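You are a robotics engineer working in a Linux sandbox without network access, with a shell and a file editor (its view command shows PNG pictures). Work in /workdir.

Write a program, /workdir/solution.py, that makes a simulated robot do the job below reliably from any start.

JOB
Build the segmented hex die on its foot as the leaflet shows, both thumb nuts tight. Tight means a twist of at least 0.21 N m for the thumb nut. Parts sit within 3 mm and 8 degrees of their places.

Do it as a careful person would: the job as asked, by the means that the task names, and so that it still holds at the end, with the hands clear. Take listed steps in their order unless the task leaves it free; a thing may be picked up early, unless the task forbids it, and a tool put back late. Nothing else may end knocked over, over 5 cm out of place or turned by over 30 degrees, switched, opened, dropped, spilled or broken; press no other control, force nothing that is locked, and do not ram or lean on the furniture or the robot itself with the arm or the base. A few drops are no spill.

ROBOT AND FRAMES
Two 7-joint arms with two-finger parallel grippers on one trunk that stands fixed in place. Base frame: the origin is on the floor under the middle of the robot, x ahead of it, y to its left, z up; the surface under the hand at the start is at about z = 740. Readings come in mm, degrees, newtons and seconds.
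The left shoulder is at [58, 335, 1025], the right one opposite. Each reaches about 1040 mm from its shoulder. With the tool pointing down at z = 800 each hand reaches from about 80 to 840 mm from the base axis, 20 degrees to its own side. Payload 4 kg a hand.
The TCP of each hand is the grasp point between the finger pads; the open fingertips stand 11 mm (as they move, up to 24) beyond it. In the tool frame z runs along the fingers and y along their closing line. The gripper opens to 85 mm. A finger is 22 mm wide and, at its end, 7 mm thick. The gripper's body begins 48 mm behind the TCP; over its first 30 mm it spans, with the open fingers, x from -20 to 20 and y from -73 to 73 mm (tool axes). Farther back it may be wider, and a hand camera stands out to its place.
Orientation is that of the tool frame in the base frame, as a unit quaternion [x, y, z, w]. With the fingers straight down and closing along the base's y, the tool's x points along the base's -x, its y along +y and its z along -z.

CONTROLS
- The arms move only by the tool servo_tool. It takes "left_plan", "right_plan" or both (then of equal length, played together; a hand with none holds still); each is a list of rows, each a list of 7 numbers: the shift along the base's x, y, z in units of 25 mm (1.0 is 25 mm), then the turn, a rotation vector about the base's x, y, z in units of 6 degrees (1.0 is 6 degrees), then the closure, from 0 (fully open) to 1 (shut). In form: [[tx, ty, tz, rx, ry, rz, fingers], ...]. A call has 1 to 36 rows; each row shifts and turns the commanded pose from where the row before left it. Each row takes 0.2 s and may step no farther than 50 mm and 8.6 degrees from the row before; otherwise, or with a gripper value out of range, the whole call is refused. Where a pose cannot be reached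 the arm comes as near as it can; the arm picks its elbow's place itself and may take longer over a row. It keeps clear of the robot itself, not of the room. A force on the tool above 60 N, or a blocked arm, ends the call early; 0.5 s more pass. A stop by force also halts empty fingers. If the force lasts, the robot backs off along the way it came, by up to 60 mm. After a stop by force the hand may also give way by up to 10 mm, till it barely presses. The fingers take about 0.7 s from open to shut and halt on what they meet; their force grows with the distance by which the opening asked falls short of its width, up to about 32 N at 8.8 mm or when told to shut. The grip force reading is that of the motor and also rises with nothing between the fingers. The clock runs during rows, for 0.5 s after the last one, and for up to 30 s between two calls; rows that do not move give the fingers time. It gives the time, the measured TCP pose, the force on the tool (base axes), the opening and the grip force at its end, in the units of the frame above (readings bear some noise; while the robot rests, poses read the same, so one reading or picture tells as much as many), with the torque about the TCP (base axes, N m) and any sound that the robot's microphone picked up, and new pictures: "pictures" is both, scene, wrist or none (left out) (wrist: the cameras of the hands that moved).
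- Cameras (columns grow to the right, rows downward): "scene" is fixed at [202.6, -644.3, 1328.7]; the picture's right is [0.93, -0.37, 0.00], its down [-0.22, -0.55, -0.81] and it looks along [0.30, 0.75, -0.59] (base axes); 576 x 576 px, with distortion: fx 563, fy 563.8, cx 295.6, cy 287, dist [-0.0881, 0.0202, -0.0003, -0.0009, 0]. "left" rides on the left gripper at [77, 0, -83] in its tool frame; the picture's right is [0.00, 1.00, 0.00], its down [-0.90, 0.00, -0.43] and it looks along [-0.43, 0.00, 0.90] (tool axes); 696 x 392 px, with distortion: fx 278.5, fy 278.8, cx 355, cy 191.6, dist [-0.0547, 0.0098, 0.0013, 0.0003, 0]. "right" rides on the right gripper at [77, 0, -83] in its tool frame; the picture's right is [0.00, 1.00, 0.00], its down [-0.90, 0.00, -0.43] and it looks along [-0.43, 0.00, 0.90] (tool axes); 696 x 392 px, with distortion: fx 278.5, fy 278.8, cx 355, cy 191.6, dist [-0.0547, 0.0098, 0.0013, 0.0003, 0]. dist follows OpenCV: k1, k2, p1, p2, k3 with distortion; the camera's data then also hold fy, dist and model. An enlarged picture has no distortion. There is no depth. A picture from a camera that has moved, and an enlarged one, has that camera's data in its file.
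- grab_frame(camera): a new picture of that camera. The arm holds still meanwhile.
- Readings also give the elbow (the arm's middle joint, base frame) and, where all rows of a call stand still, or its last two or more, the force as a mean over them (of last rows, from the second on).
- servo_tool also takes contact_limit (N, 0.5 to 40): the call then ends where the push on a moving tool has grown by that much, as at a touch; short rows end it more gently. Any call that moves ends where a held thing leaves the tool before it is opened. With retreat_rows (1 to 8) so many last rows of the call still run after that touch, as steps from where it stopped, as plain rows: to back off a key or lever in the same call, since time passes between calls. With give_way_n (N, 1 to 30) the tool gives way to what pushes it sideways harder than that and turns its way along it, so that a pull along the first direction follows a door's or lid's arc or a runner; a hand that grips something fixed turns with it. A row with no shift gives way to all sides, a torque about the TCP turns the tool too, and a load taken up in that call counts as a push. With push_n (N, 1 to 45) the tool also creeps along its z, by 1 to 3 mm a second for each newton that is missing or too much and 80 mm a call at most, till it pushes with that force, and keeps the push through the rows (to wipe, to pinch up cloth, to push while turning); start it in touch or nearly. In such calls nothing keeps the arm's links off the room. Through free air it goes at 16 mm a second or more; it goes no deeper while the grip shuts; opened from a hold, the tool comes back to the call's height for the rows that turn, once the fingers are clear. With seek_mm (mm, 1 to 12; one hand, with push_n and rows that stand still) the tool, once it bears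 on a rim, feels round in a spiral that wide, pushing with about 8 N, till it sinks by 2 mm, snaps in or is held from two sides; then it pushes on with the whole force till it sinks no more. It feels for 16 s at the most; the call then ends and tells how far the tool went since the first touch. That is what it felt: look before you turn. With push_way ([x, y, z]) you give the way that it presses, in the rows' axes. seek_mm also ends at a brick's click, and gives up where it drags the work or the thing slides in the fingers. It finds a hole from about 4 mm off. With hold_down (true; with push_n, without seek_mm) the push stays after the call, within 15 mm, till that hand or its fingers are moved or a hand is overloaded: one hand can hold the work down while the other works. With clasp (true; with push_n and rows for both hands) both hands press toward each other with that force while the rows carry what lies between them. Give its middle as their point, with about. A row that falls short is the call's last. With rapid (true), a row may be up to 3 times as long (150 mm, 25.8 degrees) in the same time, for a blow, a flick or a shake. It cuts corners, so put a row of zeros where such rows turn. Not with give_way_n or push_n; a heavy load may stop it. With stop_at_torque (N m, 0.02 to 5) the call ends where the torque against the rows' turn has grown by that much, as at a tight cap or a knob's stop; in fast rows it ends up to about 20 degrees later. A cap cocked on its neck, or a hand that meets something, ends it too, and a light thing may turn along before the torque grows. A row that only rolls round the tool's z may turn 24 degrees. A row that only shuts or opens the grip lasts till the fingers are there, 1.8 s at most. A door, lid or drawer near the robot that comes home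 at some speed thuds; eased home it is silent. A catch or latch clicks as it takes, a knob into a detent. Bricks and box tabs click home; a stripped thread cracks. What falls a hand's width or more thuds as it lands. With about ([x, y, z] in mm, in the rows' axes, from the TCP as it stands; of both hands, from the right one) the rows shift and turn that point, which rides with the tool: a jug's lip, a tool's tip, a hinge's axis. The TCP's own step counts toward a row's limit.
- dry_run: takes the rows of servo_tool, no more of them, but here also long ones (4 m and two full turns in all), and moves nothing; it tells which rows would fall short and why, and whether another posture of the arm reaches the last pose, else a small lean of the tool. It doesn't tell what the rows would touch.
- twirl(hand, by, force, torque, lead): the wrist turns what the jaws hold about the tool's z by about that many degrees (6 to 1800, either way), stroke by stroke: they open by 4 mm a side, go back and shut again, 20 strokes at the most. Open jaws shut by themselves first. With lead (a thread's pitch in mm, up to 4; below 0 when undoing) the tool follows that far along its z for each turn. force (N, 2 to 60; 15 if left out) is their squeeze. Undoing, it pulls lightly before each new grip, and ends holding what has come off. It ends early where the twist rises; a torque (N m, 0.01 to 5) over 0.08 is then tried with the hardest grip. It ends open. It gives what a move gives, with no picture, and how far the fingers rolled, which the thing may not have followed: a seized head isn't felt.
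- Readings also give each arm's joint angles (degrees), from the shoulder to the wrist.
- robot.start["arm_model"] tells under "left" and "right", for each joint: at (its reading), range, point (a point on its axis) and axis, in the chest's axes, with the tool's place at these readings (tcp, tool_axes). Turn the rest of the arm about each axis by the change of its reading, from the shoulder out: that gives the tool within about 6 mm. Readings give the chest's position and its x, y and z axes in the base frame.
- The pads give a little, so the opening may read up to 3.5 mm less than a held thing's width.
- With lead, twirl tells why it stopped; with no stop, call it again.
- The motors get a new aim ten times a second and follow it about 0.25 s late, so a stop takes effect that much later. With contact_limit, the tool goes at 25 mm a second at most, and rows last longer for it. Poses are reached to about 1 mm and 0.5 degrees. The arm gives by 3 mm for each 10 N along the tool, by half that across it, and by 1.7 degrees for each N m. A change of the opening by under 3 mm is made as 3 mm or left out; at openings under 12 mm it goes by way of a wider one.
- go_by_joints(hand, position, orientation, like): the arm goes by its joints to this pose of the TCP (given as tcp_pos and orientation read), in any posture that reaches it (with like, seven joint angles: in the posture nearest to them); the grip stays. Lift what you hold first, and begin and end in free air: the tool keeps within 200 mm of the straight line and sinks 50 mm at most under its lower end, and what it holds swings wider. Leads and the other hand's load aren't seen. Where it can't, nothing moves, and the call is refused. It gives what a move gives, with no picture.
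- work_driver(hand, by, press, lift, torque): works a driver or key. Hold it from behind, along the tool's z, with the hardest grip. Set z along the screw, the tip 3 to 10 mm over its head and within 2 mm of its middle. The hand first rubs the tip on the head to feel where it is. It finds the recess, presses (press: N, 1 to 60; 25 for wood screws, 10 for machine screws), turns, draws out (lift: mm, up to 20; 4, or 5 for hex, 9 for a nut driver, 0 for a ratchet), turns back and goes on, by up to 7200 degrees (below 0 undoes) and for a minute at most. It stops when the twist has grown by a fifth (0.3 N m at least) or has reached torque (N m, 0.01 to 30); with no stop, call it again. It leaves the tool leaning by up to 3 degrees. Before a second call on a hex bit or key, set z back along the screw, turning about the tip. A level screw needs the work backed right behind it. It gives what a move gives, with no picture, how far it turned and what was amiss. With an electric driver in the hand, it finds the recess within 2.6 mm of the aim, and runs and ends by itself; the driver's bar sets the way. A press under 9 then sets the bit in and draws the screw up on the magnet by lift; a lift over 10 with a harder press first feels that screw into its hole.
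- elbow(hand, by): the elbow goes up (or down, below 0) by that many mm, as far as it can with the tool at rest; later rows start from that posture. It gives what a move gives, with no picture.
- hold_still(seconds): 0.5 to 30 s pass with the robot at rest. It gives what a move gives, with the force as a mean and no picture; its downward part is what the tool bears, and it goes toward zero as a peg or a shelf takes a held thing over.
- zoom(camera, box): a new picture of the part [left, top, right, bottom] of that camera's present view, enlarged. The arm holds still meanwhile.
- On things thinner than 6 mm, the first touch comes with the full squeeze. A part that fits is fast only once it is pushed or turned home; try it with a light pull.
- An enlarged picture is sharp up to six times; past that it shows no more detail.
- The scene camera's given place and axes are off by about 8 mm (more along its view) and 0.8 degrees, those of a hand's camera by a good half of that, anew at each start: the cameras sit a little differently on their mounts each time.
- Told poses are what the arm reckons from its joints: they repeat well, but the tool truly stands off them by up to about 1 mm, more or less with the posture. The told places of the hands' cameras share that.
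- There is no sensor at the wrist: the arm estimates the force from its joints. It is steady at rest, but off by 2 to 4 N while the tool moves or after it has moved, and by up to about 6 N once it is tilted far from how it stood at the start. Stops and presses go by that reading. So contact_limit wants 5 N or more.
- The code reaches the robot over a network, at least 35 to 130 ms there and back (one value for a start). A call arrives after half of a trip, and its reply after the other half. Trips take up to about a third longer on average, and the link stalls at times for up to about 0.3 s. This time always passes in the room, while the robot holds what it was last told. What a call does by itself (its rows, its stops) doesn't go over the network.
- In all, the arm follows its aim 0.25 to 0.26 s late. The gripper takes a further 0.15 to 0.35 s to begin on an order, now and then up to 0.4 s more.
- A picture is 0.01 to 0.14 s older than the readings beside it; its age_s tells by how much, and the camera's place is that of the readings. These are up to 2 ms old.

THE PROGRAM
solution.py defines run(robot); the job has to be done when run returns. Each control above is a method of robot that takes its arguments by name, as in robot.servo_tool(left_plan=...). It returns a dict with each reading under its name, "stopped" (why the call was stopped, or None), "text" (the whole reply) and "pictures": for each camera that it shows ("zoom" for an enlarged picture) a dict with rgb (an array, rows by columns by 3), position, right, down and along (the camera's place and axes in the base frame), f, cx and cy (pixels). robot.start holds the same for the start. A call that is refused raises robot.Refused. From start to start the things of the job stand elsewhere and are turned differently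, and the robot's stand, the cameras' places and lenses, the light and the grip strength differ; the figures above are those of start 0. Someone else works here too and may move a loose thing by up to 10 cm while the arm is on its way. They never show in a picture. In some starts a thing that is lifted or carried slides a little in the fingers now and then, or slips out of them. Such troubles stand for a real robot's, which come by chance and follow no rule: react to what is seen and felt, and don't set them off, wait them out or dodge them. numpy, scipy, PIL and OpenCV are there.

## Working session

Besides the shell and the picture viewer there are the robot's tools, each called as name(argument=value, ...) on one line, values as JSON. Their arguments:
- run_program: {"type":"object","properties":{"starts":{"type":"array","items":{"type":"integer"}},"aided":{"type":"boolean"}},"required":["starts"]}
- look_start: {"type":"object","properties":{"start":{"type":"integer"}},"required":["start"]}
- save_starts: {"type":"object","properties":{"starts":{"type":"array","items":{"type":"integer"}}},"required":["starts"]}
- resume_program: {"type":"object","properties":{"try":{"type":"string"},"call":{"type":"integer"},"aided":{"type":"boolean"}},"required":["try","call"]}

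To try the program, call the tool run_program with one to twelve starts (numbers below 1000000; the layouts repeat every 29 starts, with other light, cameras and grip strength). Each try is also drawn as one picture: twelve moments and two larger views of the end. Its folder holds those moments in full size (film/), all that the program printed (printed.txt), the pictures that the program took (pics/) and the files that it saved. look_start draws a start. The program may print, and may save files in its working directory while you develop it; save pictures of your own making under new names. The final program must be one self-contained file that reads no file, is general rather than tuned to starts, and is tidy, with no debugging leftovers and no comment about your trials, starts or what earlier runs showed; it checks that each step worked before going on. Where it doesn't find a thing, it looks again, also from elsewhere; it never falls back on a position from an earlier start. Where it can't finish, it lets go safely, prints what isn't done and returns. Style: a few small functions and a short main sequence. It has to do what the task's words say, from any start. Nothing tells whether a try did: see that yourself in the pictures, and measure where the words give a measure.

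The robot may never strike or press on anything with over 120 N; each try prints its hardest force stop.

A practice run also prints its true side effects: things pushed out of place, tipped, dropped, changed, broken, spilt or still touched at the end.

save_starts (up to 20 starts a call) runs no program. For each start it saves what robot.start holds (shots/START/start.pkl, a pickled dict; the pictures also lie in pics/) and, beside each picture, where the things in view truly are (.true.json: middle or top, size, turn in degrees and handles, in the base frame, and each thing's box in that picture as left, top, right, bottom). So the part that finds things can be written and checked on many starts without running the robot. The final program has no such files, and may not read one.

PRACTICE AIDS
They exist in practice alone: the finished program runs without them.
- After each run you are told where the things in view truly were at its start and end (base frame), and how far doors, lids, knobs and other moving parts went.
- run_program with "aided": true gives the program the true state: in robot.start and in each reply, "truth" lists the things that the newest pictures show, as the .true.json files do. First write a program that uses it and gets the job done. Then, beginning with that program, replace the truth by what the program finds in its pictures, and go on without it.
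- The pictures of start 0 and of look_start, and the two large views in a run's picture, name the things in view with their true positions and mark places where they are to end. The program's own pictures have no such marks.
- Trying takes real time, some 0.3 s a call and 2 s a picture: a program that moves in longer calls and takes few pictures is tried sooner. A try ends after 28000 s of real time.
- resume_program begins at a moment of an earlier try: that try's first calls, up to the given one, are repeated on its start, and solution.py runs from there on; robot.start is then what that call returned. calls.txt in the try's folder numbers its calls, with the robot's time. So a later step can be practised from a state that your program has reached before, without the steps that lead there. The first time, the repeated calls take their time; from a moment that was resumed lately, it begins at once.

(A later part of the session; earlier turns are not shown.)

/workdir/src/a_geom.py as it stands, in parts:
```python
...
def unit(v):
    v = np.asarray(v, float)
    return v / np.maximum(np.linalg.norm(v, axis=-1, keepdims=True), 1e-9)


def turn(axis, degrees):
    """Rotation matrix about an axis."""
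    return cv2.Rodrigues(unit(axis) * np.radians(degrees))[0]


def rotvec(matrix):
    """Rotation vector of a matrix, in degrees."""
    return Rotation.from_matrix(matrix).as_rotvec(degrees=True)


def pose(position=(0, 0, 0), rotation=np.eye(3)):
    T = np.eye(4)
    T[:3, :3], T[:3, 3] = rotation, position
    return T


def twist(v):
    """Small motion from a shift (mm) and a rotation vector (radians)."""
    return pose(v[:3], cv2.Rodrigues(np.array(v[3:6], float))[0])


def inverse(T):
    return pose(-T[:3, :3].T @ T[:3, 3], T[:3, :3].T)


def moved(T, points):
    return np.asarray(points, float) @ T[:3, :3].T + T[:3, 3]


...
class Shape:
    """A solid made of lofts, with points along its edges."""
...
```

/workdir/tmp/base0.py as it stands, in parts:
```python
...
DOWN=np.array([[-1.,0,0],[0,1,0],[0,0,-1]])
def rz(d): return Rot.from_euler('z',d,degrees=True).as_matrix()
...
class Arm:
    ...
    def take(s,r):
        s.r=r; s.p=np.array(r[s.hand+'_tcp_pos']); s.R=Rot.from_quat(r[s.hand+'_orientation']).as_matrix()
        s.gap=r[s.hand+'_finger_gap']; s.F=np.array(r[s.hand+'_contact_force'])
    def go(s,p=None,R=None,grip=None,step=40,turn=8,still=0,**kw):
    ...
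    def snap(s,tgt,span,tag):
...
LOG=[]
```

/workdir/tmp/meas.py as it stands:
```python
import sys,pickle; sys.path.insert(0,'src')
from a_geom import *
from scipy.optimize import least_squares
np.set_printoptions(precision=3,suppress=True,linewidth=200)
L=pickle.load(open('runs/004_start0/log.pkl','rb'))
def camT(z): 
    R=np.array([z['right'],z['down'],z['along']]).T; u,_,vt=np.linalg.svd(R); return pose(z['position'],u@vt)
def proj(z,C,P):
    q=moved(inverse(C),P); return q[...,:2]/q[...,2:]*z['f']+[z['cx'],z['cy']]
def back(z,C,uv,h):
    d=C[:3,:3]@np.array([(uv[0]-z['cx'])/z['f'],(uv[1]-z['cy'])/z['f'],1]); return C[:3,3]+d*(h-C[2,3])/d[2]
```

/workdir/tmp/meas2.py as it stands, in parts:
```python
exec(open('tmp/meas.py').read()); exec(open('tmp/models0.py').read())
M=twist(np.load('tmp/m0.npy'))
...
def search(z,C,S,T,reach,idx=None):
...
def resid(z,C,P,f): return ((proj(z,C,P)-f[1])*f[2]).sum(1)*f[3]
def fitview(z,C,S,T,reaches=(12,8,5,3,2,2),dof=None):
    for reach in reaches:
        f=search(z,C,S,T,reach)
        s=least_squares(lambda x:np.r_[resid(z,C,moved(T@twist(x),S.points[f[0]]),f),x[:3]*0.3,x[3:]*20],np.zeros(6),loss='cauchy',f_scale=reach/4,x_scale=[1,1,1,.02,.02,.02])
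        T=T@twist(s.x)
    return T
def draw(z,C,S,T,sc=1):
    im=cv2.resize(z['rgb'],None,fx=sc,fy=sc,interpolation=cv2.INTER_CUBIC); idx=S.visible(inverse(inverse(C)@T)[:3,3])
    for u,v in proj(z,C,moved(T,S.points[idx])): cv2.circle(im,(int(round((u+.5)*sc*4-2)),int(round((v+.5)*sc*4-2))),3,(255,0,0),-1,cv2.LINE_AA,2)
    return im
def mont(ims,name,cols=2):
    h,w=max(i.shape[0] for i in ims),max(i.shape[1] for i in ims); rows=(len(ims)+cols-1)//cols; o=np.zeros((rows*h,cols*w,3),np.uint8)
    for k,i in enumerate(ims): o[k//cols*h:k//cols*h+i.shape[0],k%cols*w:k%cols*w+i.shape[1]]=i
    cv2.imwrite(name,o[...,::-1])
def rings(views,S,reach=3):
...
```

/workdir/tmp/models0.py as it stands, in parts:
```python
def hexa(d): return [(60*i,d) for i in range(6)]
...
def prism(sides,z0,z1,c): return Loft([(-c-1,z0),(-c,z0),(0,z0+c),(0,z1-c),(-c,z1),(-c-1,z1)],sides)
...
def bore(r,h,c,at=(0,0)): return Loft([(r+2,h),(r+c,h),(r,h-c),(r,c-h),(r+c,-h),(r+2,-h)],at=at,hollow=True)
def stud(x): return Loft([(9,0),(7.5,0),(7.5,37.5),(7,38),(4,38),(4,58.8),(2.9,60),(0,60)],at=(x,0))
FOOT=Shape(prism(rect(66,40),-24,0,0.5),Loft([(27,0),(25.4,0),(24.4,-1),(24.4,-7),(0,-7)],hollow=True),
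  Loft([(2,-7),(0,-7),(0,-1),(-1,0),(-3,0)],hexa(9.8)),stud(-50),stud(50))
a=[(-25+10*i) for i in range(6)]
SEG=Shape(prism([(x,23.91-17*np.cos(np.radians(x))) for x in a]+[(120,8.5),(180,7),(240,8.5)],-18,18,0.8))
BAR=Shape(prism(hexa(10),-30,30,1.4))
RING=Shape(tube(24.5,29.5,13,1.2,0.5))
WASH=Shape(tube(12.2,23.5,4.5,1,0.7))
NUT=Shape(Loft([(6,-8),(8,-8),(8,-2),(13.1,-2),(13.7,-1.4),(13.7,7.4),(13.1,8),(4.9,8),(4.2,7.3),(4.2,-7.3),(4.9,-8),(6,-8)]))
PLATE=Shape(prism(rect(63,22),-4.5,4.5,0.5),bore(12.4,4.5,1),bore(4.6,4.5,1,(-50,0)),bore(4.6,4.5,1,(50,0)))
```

View /workdir/tmp/a.png

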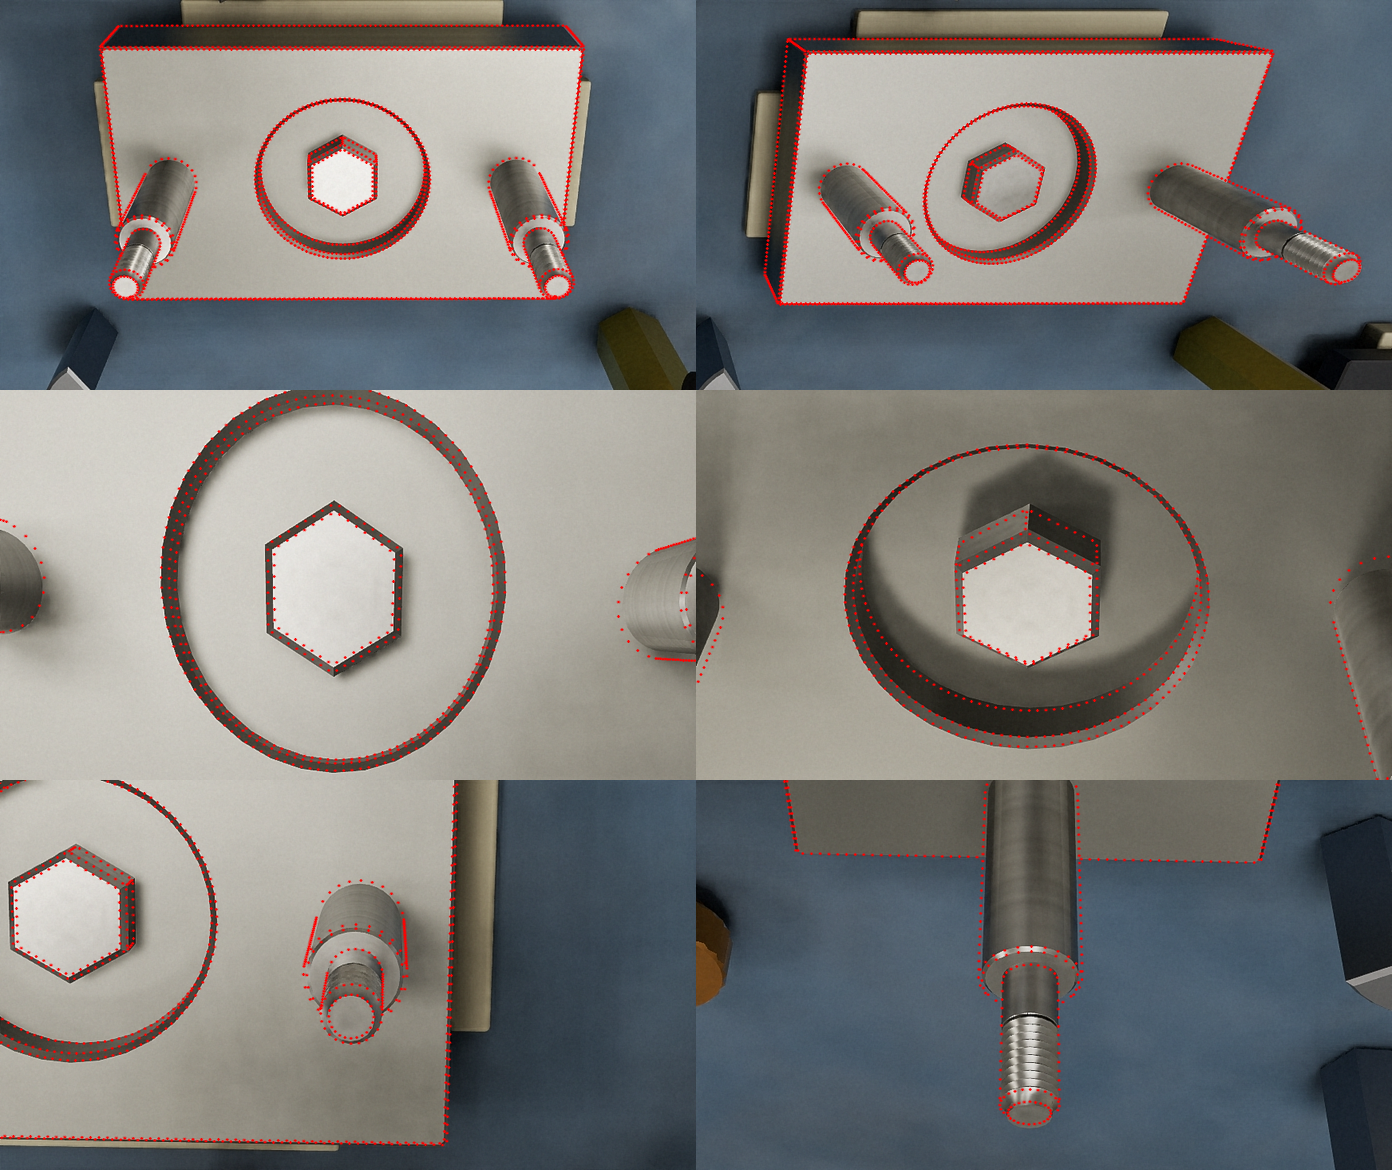

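```bash
cd /workdir && python3 - <<'EOF'
s=open('tmp/models0.py').read()
s=s.replace("[(9,0),(7.5,0),(7.5,37.5),(7,38),(4,38),(4,58.8),(2.9,60),(0,60)]","[(9,0),(7,0),(7,36.5),(6.5,37),(4,37),(4,58.5),(2.9,60),(0,60)]")
s=s.replace("(24.4,-7),(0,-7)","(24.4,-8),(0,-8)").replace("[(2,-7),(0,-7),(0,-1),(-1,0),(-3,0)],hexa(9.8)","[(2,-8),(0,-8),(0,-1),(-1,0),(-3,0)],hexa(10)")
open('tmp/models0.py','w').write(s)
EOF
python3 - <<'EOF'
exec(open('tmp/meas2.py').read())
T0=pose([503.6,60.6,776],turn(Z,90)); V=[];ims=[]
for i in range(11):
    z=L[i];C=camT(z)@M; T=fitview(z,C,FOOT,T0); V.append((z,C,T)); print(i,T[:3,3],rotvec(T[:3,:3]@T0[:3,:3].T)); ims.append(draw(z,C,FOOT,T))
rings(V,FOOT,2)
# mount from per-view poses
def r(x):
    out=[]
    for (z,C,T) in V:
        E=inverse(C)@T; W=camT(z)@twist(x[:6])@E; D=inverse(T0@twist(np.r_[x[6:9],0,0,x[9]]))@W
        out+=list(D[:3,3])+list(np.radians(rotvec(D[:3,:3]))*(60 if z['tag']=='foot' else 10))
    return np.r_[out,x[8]*3]
s=least_squares(r,np.zeros(10)); print(s.x[:3],np.degrees(s.x[3:6]),s.x[6:],s.fun[:-1].reshape(-1,6))
np.save('tmp/m1.npy',s.x[:6])
EOF
python3 - <<'EOF'
exec(open('tmp/meas2.py').read())
M=twist(np.load('tmp/m1.npy')); ims=[]
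def multi(ix,S,T,M,name,reaches=(30,20,12,8,5,3,3),free=False):
    for reach in reaches:
        F=[search(L[i],camT(L[i])@M,S,T,reach) for i in ix]
        s=least_squares(lambda x:np.concatenate([resid(L[i],camT(L[i])@M,moved(T@twist(x),S.points[f[0]]),f) for i,f in zip(ix,F)]+[x[:3]*0.3,x[3:]*20]),np.zeros(6),loss='cauchy',f_scale=reach/4,x_scale=[1,1,1,.02,.02,.02])
        T=T@twist(s.x)
    print(name,T[:3,3],T[:3,2],T[:3,0]); V=[]
    for i in ix:
        z=L[i];C=camT(z)@M; Ti=fitview(z,C,S,T,(5,3,3)) ; print('   ',Ti[:3,3],Ti[:3,2]); V.append((z,C,Ti)); ims.append(draw(z,C,S,Ti))
    rings(V,S,4); return V
multi([11,12],SEG,pose([521,-195.5,770],turn(Z,18)),M,'seg')
multi([13,14,15],SEG,pose([571,-257,747],np.array([-Z,X,-Y]).T),M,'segl')
multi([16,17],NUT,pose([430,-50.5,760]),M,'nut')
mont(ims,'tmp/a.png')
EOF
```

```text
0 [503.704  60.455 776.35 ] [-0.184  0.007 -0.051]
1 [503.504  60.476 776.157] [-0.178 -0.096 -0.042]
2 [503.742  60.668 775.983] [-0.206 -0.075 -0.029]
3 [503.394  60.794 776.57 ] [-0.214  0.019  0.011]
4 [503.346  60.571 776.055] [-0.109  0.118 -0.009]
5 [503.09   60.621 776.256] [ 0.042  0.124 -0.067]
6 [503.639  60.768 776.253] [ 0.129 -0.    -0.023]
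7 [503.46   60.635 776.232] [ 0.232  0.032 -0.032]
8 [503.533  60.671 776.459] [ 0.101  0.026 -0.08 ]
9 [503.276  60.923 776.397] [ 0.204  0.051 -0.013]
10 [503.703  60.636 776.511] [ 0.165  0.039 -0.082]
ring -2 [  0.  -23.5] -> [ -0.186 -23.502] n 66 rms 0.94
ring 2 [  0.  -23.5] -> [ -0.149 -24.256] n 301 rms 0.34
ring 3 [ 0.  -0.5] -> [ 0.05  -0.635] n 1755 rms 0.82
ring 4 [-0.5  0. ] -> [-0.535  0.064] n 1839 rms 0.26
ring 101 [25.4  0. ] -> [25.488  0.109] n 1076 rms 0.21
ring 102 [24.4 -1. ] -> [24.321 -1.161] n 964 rms 0.33
ring 103 [24.4 -8. ] -> [24.346 -7.949] n 656 rms 0.33
ring 199 [ 0. -8.] -> [ 0.187 -7.995] n 130 rms 0.43
ring 201 [ 0. -8.] -> [ 0.174 -7.926] n 140 rms 0.45
ring 202 [ 0. -1.] -> [ 0.176 -1.124] n 440 rms 0.37
ring 203 [-1.  0.] -> [-0.994  0.098] n 407 rms 0.17
ring 296 [ 4. 37.] -> [ 3.982 37.   ] n 183 rms 0.47
ring 299 [7. 0.] -> [ 6.998 -0.   ] n 451 rms 0.31
ring 301 [7. 0.] -> [7.024 0.128] n 78 rms 0.16
ring 302 [ 7.  36.5] -> [ 7.02  36.579] n 141 rms 0.60
ring 303 [ 6.5 37. ] -> [ 6.505 37.105] n 137 rms 0.47
ring 304 [ 4. 37.] -> [ 3.993 37.113] n 61 rms 0.25
ring 305 [ 4.  58.5] -> [ 3.983 58.194] n 98 rms 0.70
ring 306 [ 2.9 60. ] -> [ 2.99  60.022] n 133 rms 0.26
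ring 396 [ 4. 37.] -> [ 3.968 36.999] n 181 rms 0.45
ring 399 [7. 0.] -> [ 6.962 -0.004] n 328 rms 0.31
ring 401 [7. 0.] -> [7.019 0.095] n 78 rms 0.22
ring 402 [ 7.  36.5] -> [ 7.037 36.686] n 123 rms 0.63
ring 403 [ 6.5 37. ] -> [ 6.522 37.161] n 116 rms 0.31
ring 404 [ 4. 37.] -> [ 3.982 37.14 ] n 69 rms 0.21
ring 405 [ 4.  58.5] -> [ 3.976 58.12 ] n 127 rms 0.66
ring 406 [ 2.9 60. ] -> [ 2.996 60.126] n 167 rms 0.26
[1.448 1.076 2.687] [0.205 0.196 0.119] [0.094 0.09  0.003 0.001] [[-0.019 -0.079  0.059  0.034  0.03  -0.021]
 [-0.076  0.133 -0.093 -0.074  0.023 -0.012]
 [ 0.087  0.077  0.043 -0.051  0.052  0.001]
 [ 0.115 -0.02  -0.022 -0.074  0.088  0.044]
 [-0.021  0.016 -0.241 -0.039  0.084  0.023]
 [-0.102  0.244 -0.038 -0.007  0.05  -0.039]
 [-0.032 -0.236 -0.024 -0.031  0.027  0.007]
 [ 0.036 -0.032 -0.025  0.001 -0.013 -0.   ]
 [-0.015 -0.086  0.145 -0.001  0.009 -0.009]
 [ 0.104  0.109 -0.023  0.004 -0.005 -0.005]
 [-0.077 -0.126  0.248 -0.011 -0.034  0.001]]
seg [ 521.271 -194.789  769.9  ] [ 0.001 -0.002  1.   ] [ 0.949  0.315 -0.001]
    [ 520.219 -195.111  772.315] [ 0.058 -0.004  0.998]
    [ 522.077 -194.748  769.275] [0.01 0.   1.  ]
ring -2 [  0.  -17.2] -> [ -0.006 -17.2  ] n 87 rms 0.85
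ring 1 [ -0.8 -18. ] -> [ -0.843 -17.952] n 7 rms 0.18
ring 2 [  0.  -17.2] -> [  0.03  -17.199] n 25 rms 0.38
ring 3 [ 0.  17.2] -> [ 0.018 17.138] n 47 rms 0.44
ring 4 [-0.8 18. ] -> [-0.848 18.072] n 62 rms 0.49
segl [ 571.141 -257.378  746.751] [ 0.034 -0.999  0.001] [ 0.091  0.002 -0.996]
    [ 571.061 -257.343  746.332] [ 0.034 -0.999  0.001]
    [ 571.381 -257.369  746.63 ] [ 0.033 -0.999 -0.001]
    [ 571.253 -258.746  745.548] [ 0.034 -0.999  0.011]
ring -2 [  0.  -17.2] -> [ -0.025 -17.181] n 248 rms 1.02
ring 1 [ -0.8 -18. ] -> [ -0.902 -18.064] n 72 rms 0.39
ring 2 [  0.  -17.2] -> [  0.039 -17.178] n 61 rms 0.95
ring 3 [ 0.  17.2] -> [ 0.017 17.172] n 63 rms 0.45
ring 4 [-0.8 18. ] -> [-0.867 18.058] n 34 rms 0.20
nut [429.73  -50.563 759.89 ] [-0.005  0.01   1.   ] [ 1.    -0.016  0.006]
    [429.598 -50.702 761.821] [-0.004 -0.009  1.   ]
    [429.676 -50.124 760.219] [0.002 0.014 1.   ]
ring -4 [13.7 -1.4] -> [13.894 -1.4  ] n 12 rms 2.31
ring 1 [ 8. -8.] -> [ 8.346 -7.486] n 15 rms 0.33
ring 4 [13.7 -1.4] -> [13.82  -1.419] n 18 rms 1.17
ring 5 [13.7  7.4] -> [13.5    7.218] n 63 rms 1.74
ring 6 [13.1  8. ] -> [13.097  7.936] n 79 rms 0.47
ring 7 [4.9 8. ] -> [4.906 7.99 ] n 77 rms 0.27
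ring 8 [4.2 7.3] -> [4.301 7.309] n 69 rms 0.30
ring 9 [ 4.2 -7.3] -> [ 4.347 -9.463] n 18 rms 0.28
```

View /workdir/tmp/a.png

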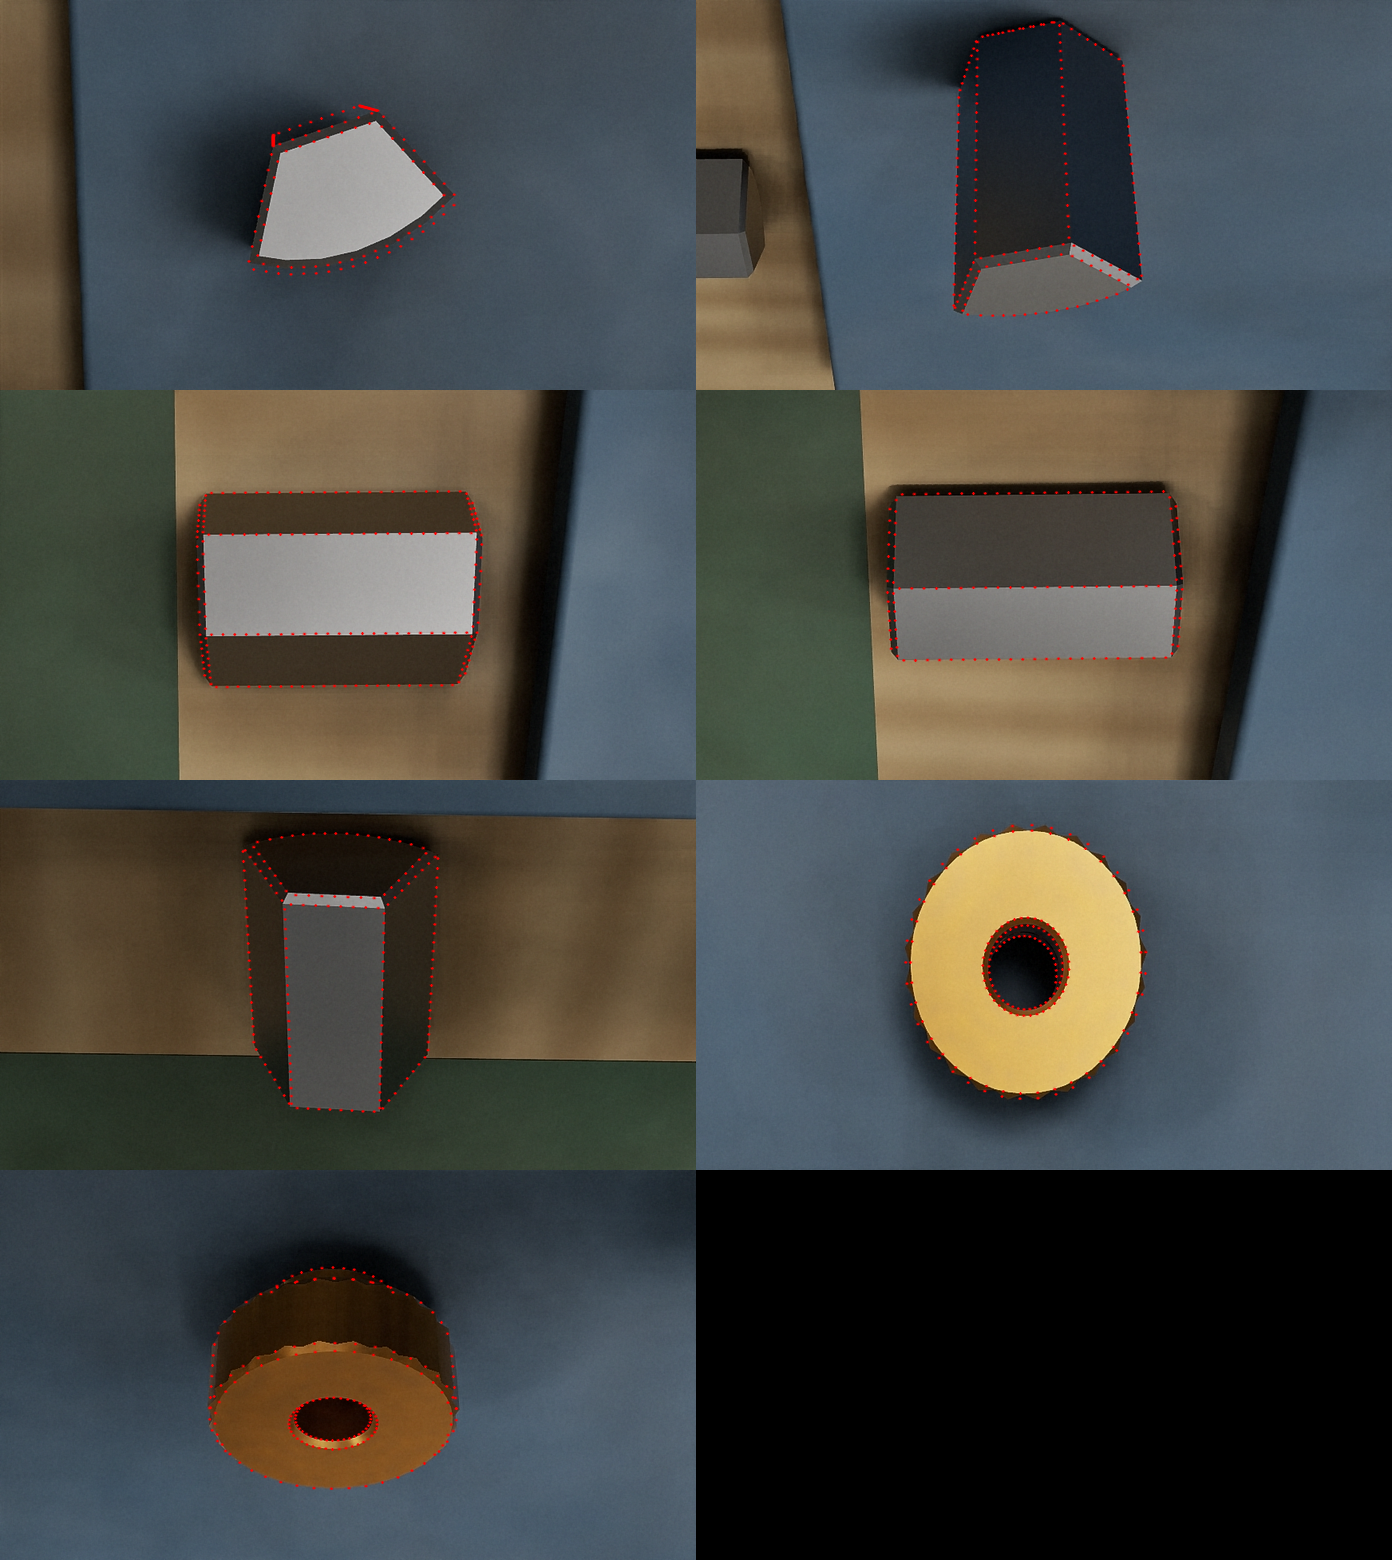

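```bash
cd /workdir && python3 - <<'EOF'
s=open('tmp/models0.py').read()
s=s.replace("(4,58.5),(2.9,60)","(4,58.1),(3,60)").replace("(25.4,0),(24.4,-1),(24.4,-8)","(25.5,0),(24.35,-1.15),(24.35,-8)").replace("(0,-1),(-1,0),(-3,0)],hexa(10)","(0,-1.15),(-1.15,0),(-3,0)],hexa(10.17)")
open('tmp/models0.py','w').write(s)
EOF
cat >> tmp/meas2.py <<'EOF'
def multi(ix,S,T,M,name,reaches=(30,20,12,8,5,3,3),own=(3,3),rr=4):
    for reach in reaches:
        F=[search(L[i],camT(L[i])@M,S,T,reach) for i in ix]
        s=least_squares(lambda x:np.concatenate([resid(L[i],camT(L[i])@M,moved(T@twist(x),S.points[f[0]]),f) for i,f in zip(ix,F)]+[x[:3]*0.3,x[3:]*20]),np.zeros(6),loss='cauchy',f_scale=reach/4,x_scale=[1,1,1,.02,.02,.02])
        T=T@twist(s.x)
    print(name,T[:3,3],T[:3,2],T[:3,0]); V=[]
    for i in ix:
        z=L[i];C=camT(z)@M; Ti=fitview(z,C,S,T,own) ; print('   ',Ti[:3,3],Ti[:3,2]); V.append((z,C,Ti)); ims.append(draw(z,C,S,Ti))
    rings(V,S,rr); return V
ims=[]
EOF
python3 - <<'EOF'
exec(open('tmp/meas2.py').read())
M=twist(np.load('tmp/m1.npy'))
z=L[11];C=camT(z)@M
g=z['rgb'].astype(np.float32).mean(2); big=cv2.resize(g,None,fx=4,fy=4,interpolation=cv2.INTER_CUBIC)
m=(big>125).astype(np.uint8); m[:,:700]=0; c=max(cv2.findContours(m,cv2.RETR_EXTERNAL,cv2.CHAIN_APPROX_NONE)[0],key=len)
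pp=cv2.approxPolyDP(c,3,True)[:,0]; P=np.array([back(z,C,(p+.5)/4-.5,788) for p in pp]); T=pose([521.27,-194.79,770],turn(Z,18.36)); print(moved(inverse(T),P)[:,:2])
# left mount from plate/washer/bar
ML=np.zeros(6)
objs=[([18,19],BAR,pose([573,158,782],turn(Z,-147))),([20,21],PLATE,pose([593,260,764.5],turn(Z,90))),([24,25],WASH,pose([407,349,756.5]))]
for ix,S,T in objs:
    for i in ix:
        z=L[i];C=camT(z); best=None
        Ti=fitview(z,C,S,T,(40,30,20,12,8,5,3,3)); print(i,Ti[:3,3],Ti[:3,2],moved(inverse(C),Ti[:3,3])-moved(inverse(C),T[:3,3])); ims.append(draw(z,C,S,Ti))
mont(ims,'tmp/a.png')
EOF
```

```text
[[  2.765  10.298]
 [ -6.331   5.061]
 [ -6.327  -5.545]
 [  2.696 -10.767]
 [  3.97   -8.103]
 [  5.037  -4.18 ]
 [  5.396  -0.293]
 [  5.072   3.699]
 [  4.109   7.451]]
18 [574.135 155.935 782.685] [-0.025  0.     1.   ] [-2.071  1.308 -0.134]
19 [572.208 155.763 782.95 ] [-0.014  0.005  1.   ] [-2.24   0.02  -1.232]
20 [593.33  258.14  763.296] [-0.006  0.004  1.   ] [-1.862 -0.215  1.227]
21 [593.322 257.895 764.339] [-0.006  0.004  1.   ] [-2.106  0.138  0.324]
24 [407.212 346.809 755.971] [-0.006  0.001  1.   ] [-2.192 -0.044  0.567]
25 [407.222 346.875 756.286] [-0.006  0.004  1.   ] [-2.125  0.027  0.304]
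```

View /workdir/tmp/a.png

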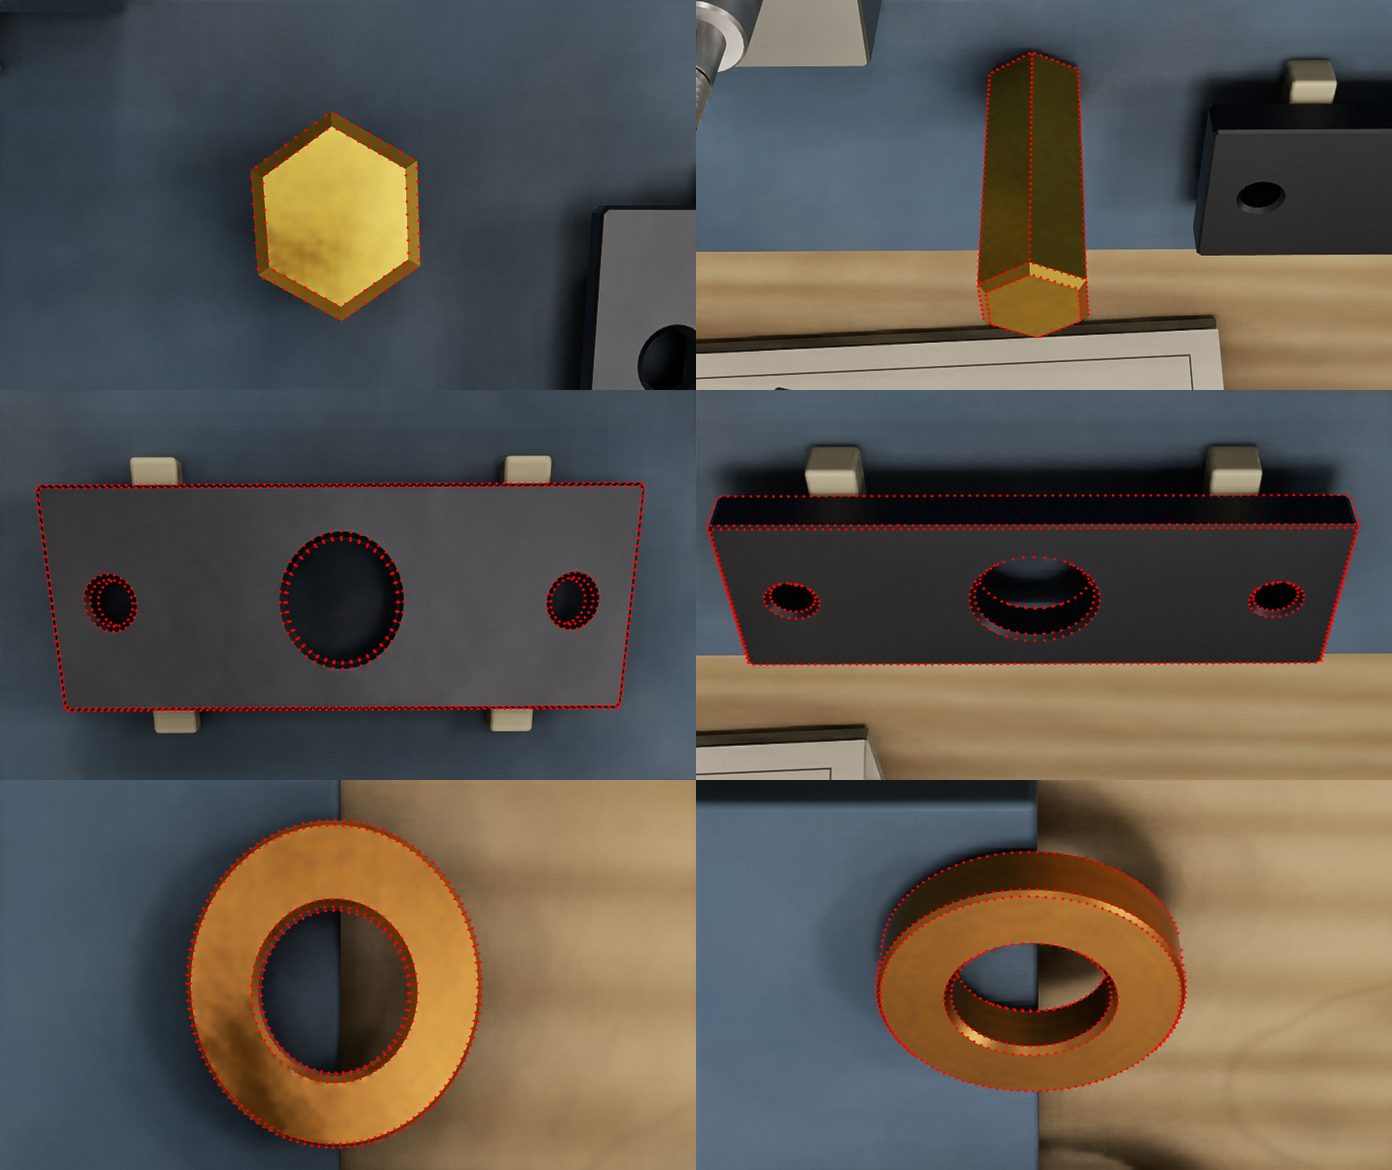

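```bash
cd /workdir && python3 - <<'EOF'
s=open('tmp/models0.py').read()
s=s.replace("SEG=Shape(prism([(x,23.91-17*np.cos(np.radians(x))) for x in a]+[(120,8.5),(180,7),(240,8.5)],-18,18,0.8))",
"def seg(ro=23.95,ri=10.35,g=0.1,c=0.9,sp=1.5): return Shape(prism([(x,ro*0.9962-17.15*np.cos(np.radians(x))) for x in a]+[(120,8.575-g),(180,17.15-ri),(240,8.575-g)],-18,18,c),spacing=sp)\nSEG=seg()")
open('tmp/models0.py','w').write(s)
EOF
python3 - <<'EOF'
exec(open('tmp/meas2.py').read())
M=twist(np.load('tmp/m1.npy'))
V=multi([11,12],SEG,pose([520.8,-195.1,770],turn(Z,18)),M,'seg',reaches=(5,3,3))
V+=multi([13,14,15],SEG,pose([571.15,-257.37,746.75],np.array([[0.091,0.002,-0.996],np.cross([0.034,-0.999,0],[0.091,0.002,-0.996]),[0.034,-0.999,0]]).T),M,'segl',reaches=(5,3,3))
for sel in ([0,1],[2,3,4],[0,1,2,3,4]):
  W=[V[i] for i in sel]
  F=[search(z,C,SEG,T,3) for z,C,T in W]
  def r(x):
    S=seg(23.95+x[0],10.35,0.1+x[1],0.9+x[2]); 
    if len(S.points)!=len(SEG.points): print('count')
    return np.concatenate([resid(z,C,moved(T@twist(x[3+6*k:9+6*k]),S.points[f[0]]),f) for k,((z,C,T),f) in enumerate(zip(W,F))])
  s=least_squares(r,np.zeros(3+6*len(W)),loss='cauchy',f_scale=0.5,diff_step=None); print(sel,s.x[:3])
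ML=twist([-2.1,0,0.4,0,0,0])
multi([18,19],BAR,pose([573,158,782],turn(Z,-147)),ML,'bar')
multi([20,21],PLATE,pose([593,260,764.5],turn(Z,90)),ML,'plate')
multi([24,25],WASH,pose([407,349,756.5]),ML,'wash')
multi([22,23],RING,pose([506,358,763],turn(X,-21)),ML,'ring')
mont([ims[i] for i in (0,2,-2,-1)],'tmp/a.png')
EOF
```

```text
seg [ 520.722 -194.794  770.207] [ 0.003 -0.001  1.   ] [ 0.949  0.315 -0.003]
    [ 520.881 -195.364  769.78 ] [0.001 0.013 1.   ]
    [ 520.806 -194.779  770.141] [0.004 0.    1.   ]
ring -2 [  0.  -17.1] -> [ -0.016 -17.1  ] n 73 rms 0.20
ring 1 [ -0.9 -18. ] -> [ -0.906 -17.994] n 7 rms 0.17
ring 2 [  0.  -17.1] -> [ -0.059 -17.211] n 23 rms 0.25
ring 3 [ 0.  17.1] -> [-0.001 17.067] n 57 rms 0.22
ring 4 [-0.9 18. ] -> [-0.9   18.031] n 70 rms 0.12
segl [ 571.103 -257.382  746.92 ] [ 0.033 -0.999 -0.   ] [ 0.087  0.002 -0.996]
    [ 571.069 -257.373  747.021] [ 0.034 -0.999  0.   ]
    [ 570.724 -257.413  747.249] [ 0.034 -0.999 -0.001]
    [ 571.163 -257.63   746.744] [ 0.034 -0.999  0.005]
ring -2 [  0.  -17.1] -> [ -0.011 -17.098] n 248 rms 0.29
ring 1 [ -0.9 -18. ] -> [ -0.914 -18.007] n 72 rms 0.14
ring 2 [  0.  -17.1] -> [  0.016 -17.108] n 60 rms 0.69
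ring 3 [ 0.  17.1] -> [-0.007 17.115] n 63 rms 0.39
ring 4 [-0.9 18. ] -> [-0.86  17.994] n 34 rms 0.16
[0, 1] [-0.109  0.035  0.004]
[2, 3, 4] [-0.049  0.001 -0.001]
[0, 1, 2, 3, 4] [-0.05   0.009  0.004]
bar [573.668 153.652 781.594] [-0.003  0.006  1.   ] [-0.836 -0.549  0.001]
    [574.254 153.809 782.314] [-0.023  0.001  1.   ]
    [572.46  153.661 782.644] [-0.014  0.005  1.   ]
ring -2 [  0.  -28.6] -> [  0.006 -28.6  ] n 106 rms 0.18
ring 2 [  0.  -28.6] -> [ -0.049 -28.654] n 16 rms 0.10
ring 3 [ 0.  28.6] -> [ 0.036 28.548] n 80 rms 0.23
ring 4 [-1.4 30. ] -> [-1.446 30.07 ] n 80 rms 0.23
plate [593.539 255.846 764.027] [-0.005  0.003  1.   ] [-0.002  1.    -0.003]
    [593.496 256.039 762.928] [-0.005  0.004  1.   ]
    [593.588 255.796 764.03 ] [-0.006  0.004  1.   ]
ring -2 [ 0. -4.] -> [-0.48 -4.  ] n 10 rms 0.27
ring 2 [ 0. -4.] -> [-0.044 -3.956] n 74 rms 0.33
ring 3 [0. 4.] -> [0.033 3.863] n 368 rms 0.43
ring 4 [-0.5  4.5] -> [-0.524  4.48 ] n 423 rms 1.18
ring 101 [13.4  4.5] -> [13.39   4.633] n 75 rms 0.20
ring 102 [12.4  3.5] -> [12.478  3.456] n 71 rms 0.72
ring 103 [12.4 -3.5] -> [12.42  -3.436] n 52 rms 0.86
ring 104 [13.4 -4.5] -> [13.45  -4.345] n 7 rms 0.07
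ring 201 [5.6 4.5] -> [5.628 4.62 ] n 47 rms 0.14
ring 202 [4.6 3.5] -> [4.653 3.492] n 41 rms 0.57
ring 203 [ 4.6 -3.5] -> [ 4.717 -3.618] n 14 rms 0.20
ring 301 [5.6 4.5] -> [5.605 4.629] n 46 rms 0.15
ring 302 [4.6 3.5] -> [4.667 3.466] n 40 rms 0.52
ring 303 [ 4.6 -3.5] -> [ 4.686 -3.533] n 12 rms 0.57
wash [407.4   344.745 756.044] [-0.007  0.004  1.   ] [1.    0.027 0.007]
    [407.392 344.71  755.603] [-0.006  0.     1.   ]
    [407.477 344.778 755.986] [-0.006  0.004  1.   ]
ring -2 [23.5 -3.8] -> [23.366 -3.8  ] n 9 rms 0.92
ring 2 [23.5 -3.8] -> [23.405 -3.984] n 50 rms 0.23
ring 3 [23.5  3.8] -> [23.403  3.788] n 203 rms 0.42
ring 4 [22.8  4.5] -> [22.843  4.47 ] n 233 rms 0.66
ring 5 [13.2  4.5] -> [13.215  4.542] n 115 rms 0.18
ring 6 [12.2  3.5] -> [12.237  3.438] n 109 rms 0.58
ring 7 [12.2 -3.5] -> [12.224 -3.534] n 82 rms 1.00
ring 8 [13.2 -4.5] -> [13.149 -4.347] n 10 rms 0.18
ring [506.423 354.237 762.315] [-0.007  0.369  0.93 ] [ 0.924  0.359 -0.135]
    [506.412 354.332 761.045] [-0.005  0.367  0.93 ]
    [507.005 354.152 761.866] [-0.006  0.37   0.929]
ring -2 [ 29.5 -12.5] -> [ 29.54  -12.502] n 68 rms 0.41
ring 2 [ 29.5 -12.5] -> [ 29.532 -12.431] n 68 rms 0.24
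ring 3 [29.5 12.5] -> [29.434 12.296] n 198 rms 0.78
ring 4 [29. 13.] -> [28.932 13.125] n 231 rms 1.02
ring 5 [25.7 13. ] -> [25.846 13.135] n 231 rms 0.30
ring 6 [24.5 11.8] -> [24.408 11.665] n 212 rms 0.37
ring 7 [ 24.5 -11.8] -> [ 24.557 -11.898] n 106 rms 0.46
ring 8 [ 25.7 -13. ] -> [ 25.411 -12.625] n 25 rms 0.20
```

View /workdir/tmp/a.png

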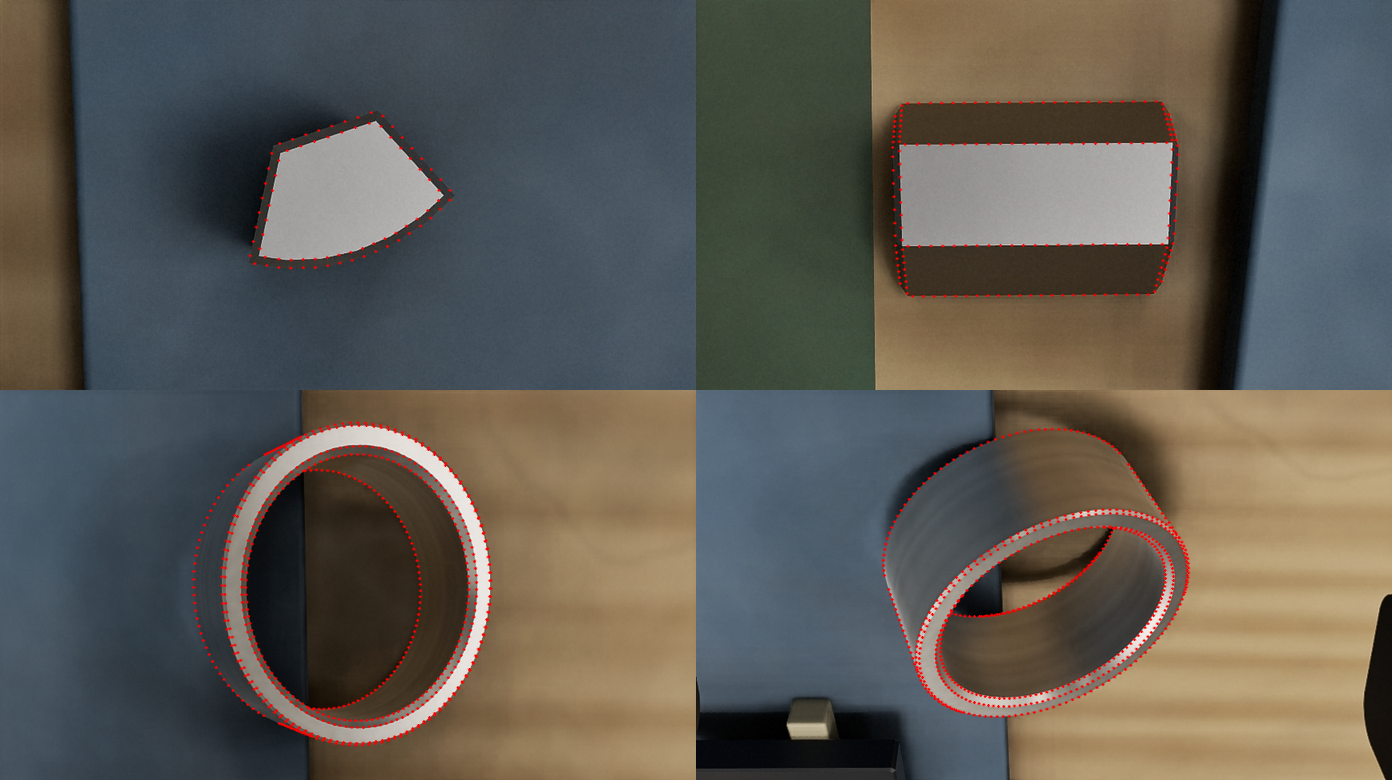

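```bash
cd /workdir
cat > tmp/ik0.py <<'EOF'
def ik(hand,T,psi):
    sg=1 if hand=='left' else -1
    S=np.array([60,335*sg,1025.]); l1,l2=420.8,314.3; W=T[:3,3]-309.5*T[:3,2]; d=W-S; n=np.linalg.norm(d); a=d/n
    al=(n*n+l1*l1-l2*l2)/(2*n); h=np.sqrt(l1*l1-al*al); up=unit(Z-a*a[2]); E=S+a*al+h*(turn(a,-sg*psi)@up)
    u=(E-S)/l1; f=(W-E)/l2; q1=np.degrees(np.arctan2(u[1],u[0])); q2=np.degrees(np.arccos(u[2])); R=turn(Z,q1)@turn(Y,q2); f=R.T@f
    q3=np.degrees(np.arctan2(f[1],f[0])); q4=np.degrees(np.arccos(f[2])); R=R@turn(Z,q3)@turn(Y,q4); w=R.T@T[:3,:3]@np.diag([-1,-1,1.])
    q5,q6,q7=np.degrees([np.arctan2(w[1,2],w[0,2]),np.arccos(w[2,2]),np.arctan2(w[2,1],-w[2,0])])
    return np.array([q1,q2,q3,q4,q5,q6,q7])*[-sg,1,sg,1,sg,1,sg]
EOF
cat src/a_geom.py tmp/base0.py tmp/ik0.py > solution.py; cat >> solution.py <<'EOF'
def run(robot):
    R=Arm(robot,'right'); L=Arm(robot,'left')
    def gj(A,p,Rm,psi=15):
        q=ik(A.hand,pose(p,Rm),psi)
        r=robot.go_by_joints(hand=A.hand,position=[float(x) for x in p],orientation=[float(x) for x in Rot.from_matrix(Rm).as_quat()],like=[float(x) for x in q])
        A.take(r); A.cp,A.cR=np.array(p,float),Rm
        print('gj',p,q.round(1),'->',A.p,r[A.hand+'_joint angles'],r['clock'],r['stopped'],r['text'].split('\n')[0], r['text'].split('\n')[-1])
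    def scene(tag,box):
        z=robot.zoom(camera='scene',box=box)['pictures']['zoom']; z['tp']=R.p; z['tR']=R.R; z['tag']=tag; z['gap']=R.gap; LOG.append(z); pickle.dump(LOG,open('log.pkl','wb'))
    gj(L,[350,480,1050],rz(90)@DOWN)
    S=robot.start['pictures']['scene']; ctr=S['position']+S['along']*480
    ax=unit(np.cross(Z,S['right']))
    for yaw,g in ((68-180,0),(68-180,0.84),(68-90,0.84)):
        Rm=turn(S['right'],-25)@rz(yaw)@DOWN
        gj(R,ctr+Rm[:,2]*70,Rm); R.go(grip=g,still=1)
        scene('grip',[130,120,460,450])
        if yaw<-100: scene('tip',[215,290,375,450])
    gj(R,[500,-120,900],DOWN)
    print(robot.dry_run(right_plan=[[20,0,0,0,0,0,0]])['text'])
    print(robot.dry_run(right_plan=[[1,0,0,0,0,0,0]]))
    for g in (0,0.2,0.4,0.6,0.8,0.9,1,0.75):
        R.go(grip=g); print(g,R.gap,R.r['right_finger_force'])
    R.go([500,-120,790]); R.snap([500,-120,770],50,'tips')
    R.go([500,-120,765],contact_limit=6,step=2); print(R.r['text'])
    R.go(R.p+[0,0,0],still=3);R.go(R.p+[0,0,1],still=3);R.go(R.p+[0,0,1],still=3)
    R.go([500,-120,860])
    p=np.array([520.7,-194.8,788]); Rm=rz(18.3-90)@DOWN
    gj(R,p+[0,0,80],Rm); R.go(p+[0,0,30]); R.snap(p-[0,0,14],50,'pre')
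    R.go(p+[0,0,24.4-5.5],contact_limit=6); R.go(grip=1); print(R.r['text']); R.snap(p-[0,0,14],50,'grip')
    R.go(p+[0,0,100]); R.snap(R.p-[0,0,35],50,'held')
    F=np.array([503.6,60.6,776]); Rm=rz(-90-30)@DOWN; tgt=F+rz(-30)@[17.15,0,0]
    gj(R,tgt+[0,0,130],Rm); R.snap(R.p-[0,0,35],50,'held'); 
    R.go(tgt+[0,0,36+19+5]); R.snap(R.p-[0,0,45],90,'hover')
    R.go(tgt+[0,0,36+19-10],contact_limit=6,step=2); R.snap(R.p-[0,0,45],90,'in')
    R.go(grip=0.77); R.go(R.p+[0,0,40]); R.snap(F,90,'after')
EOF
```

```text
(no output)
```

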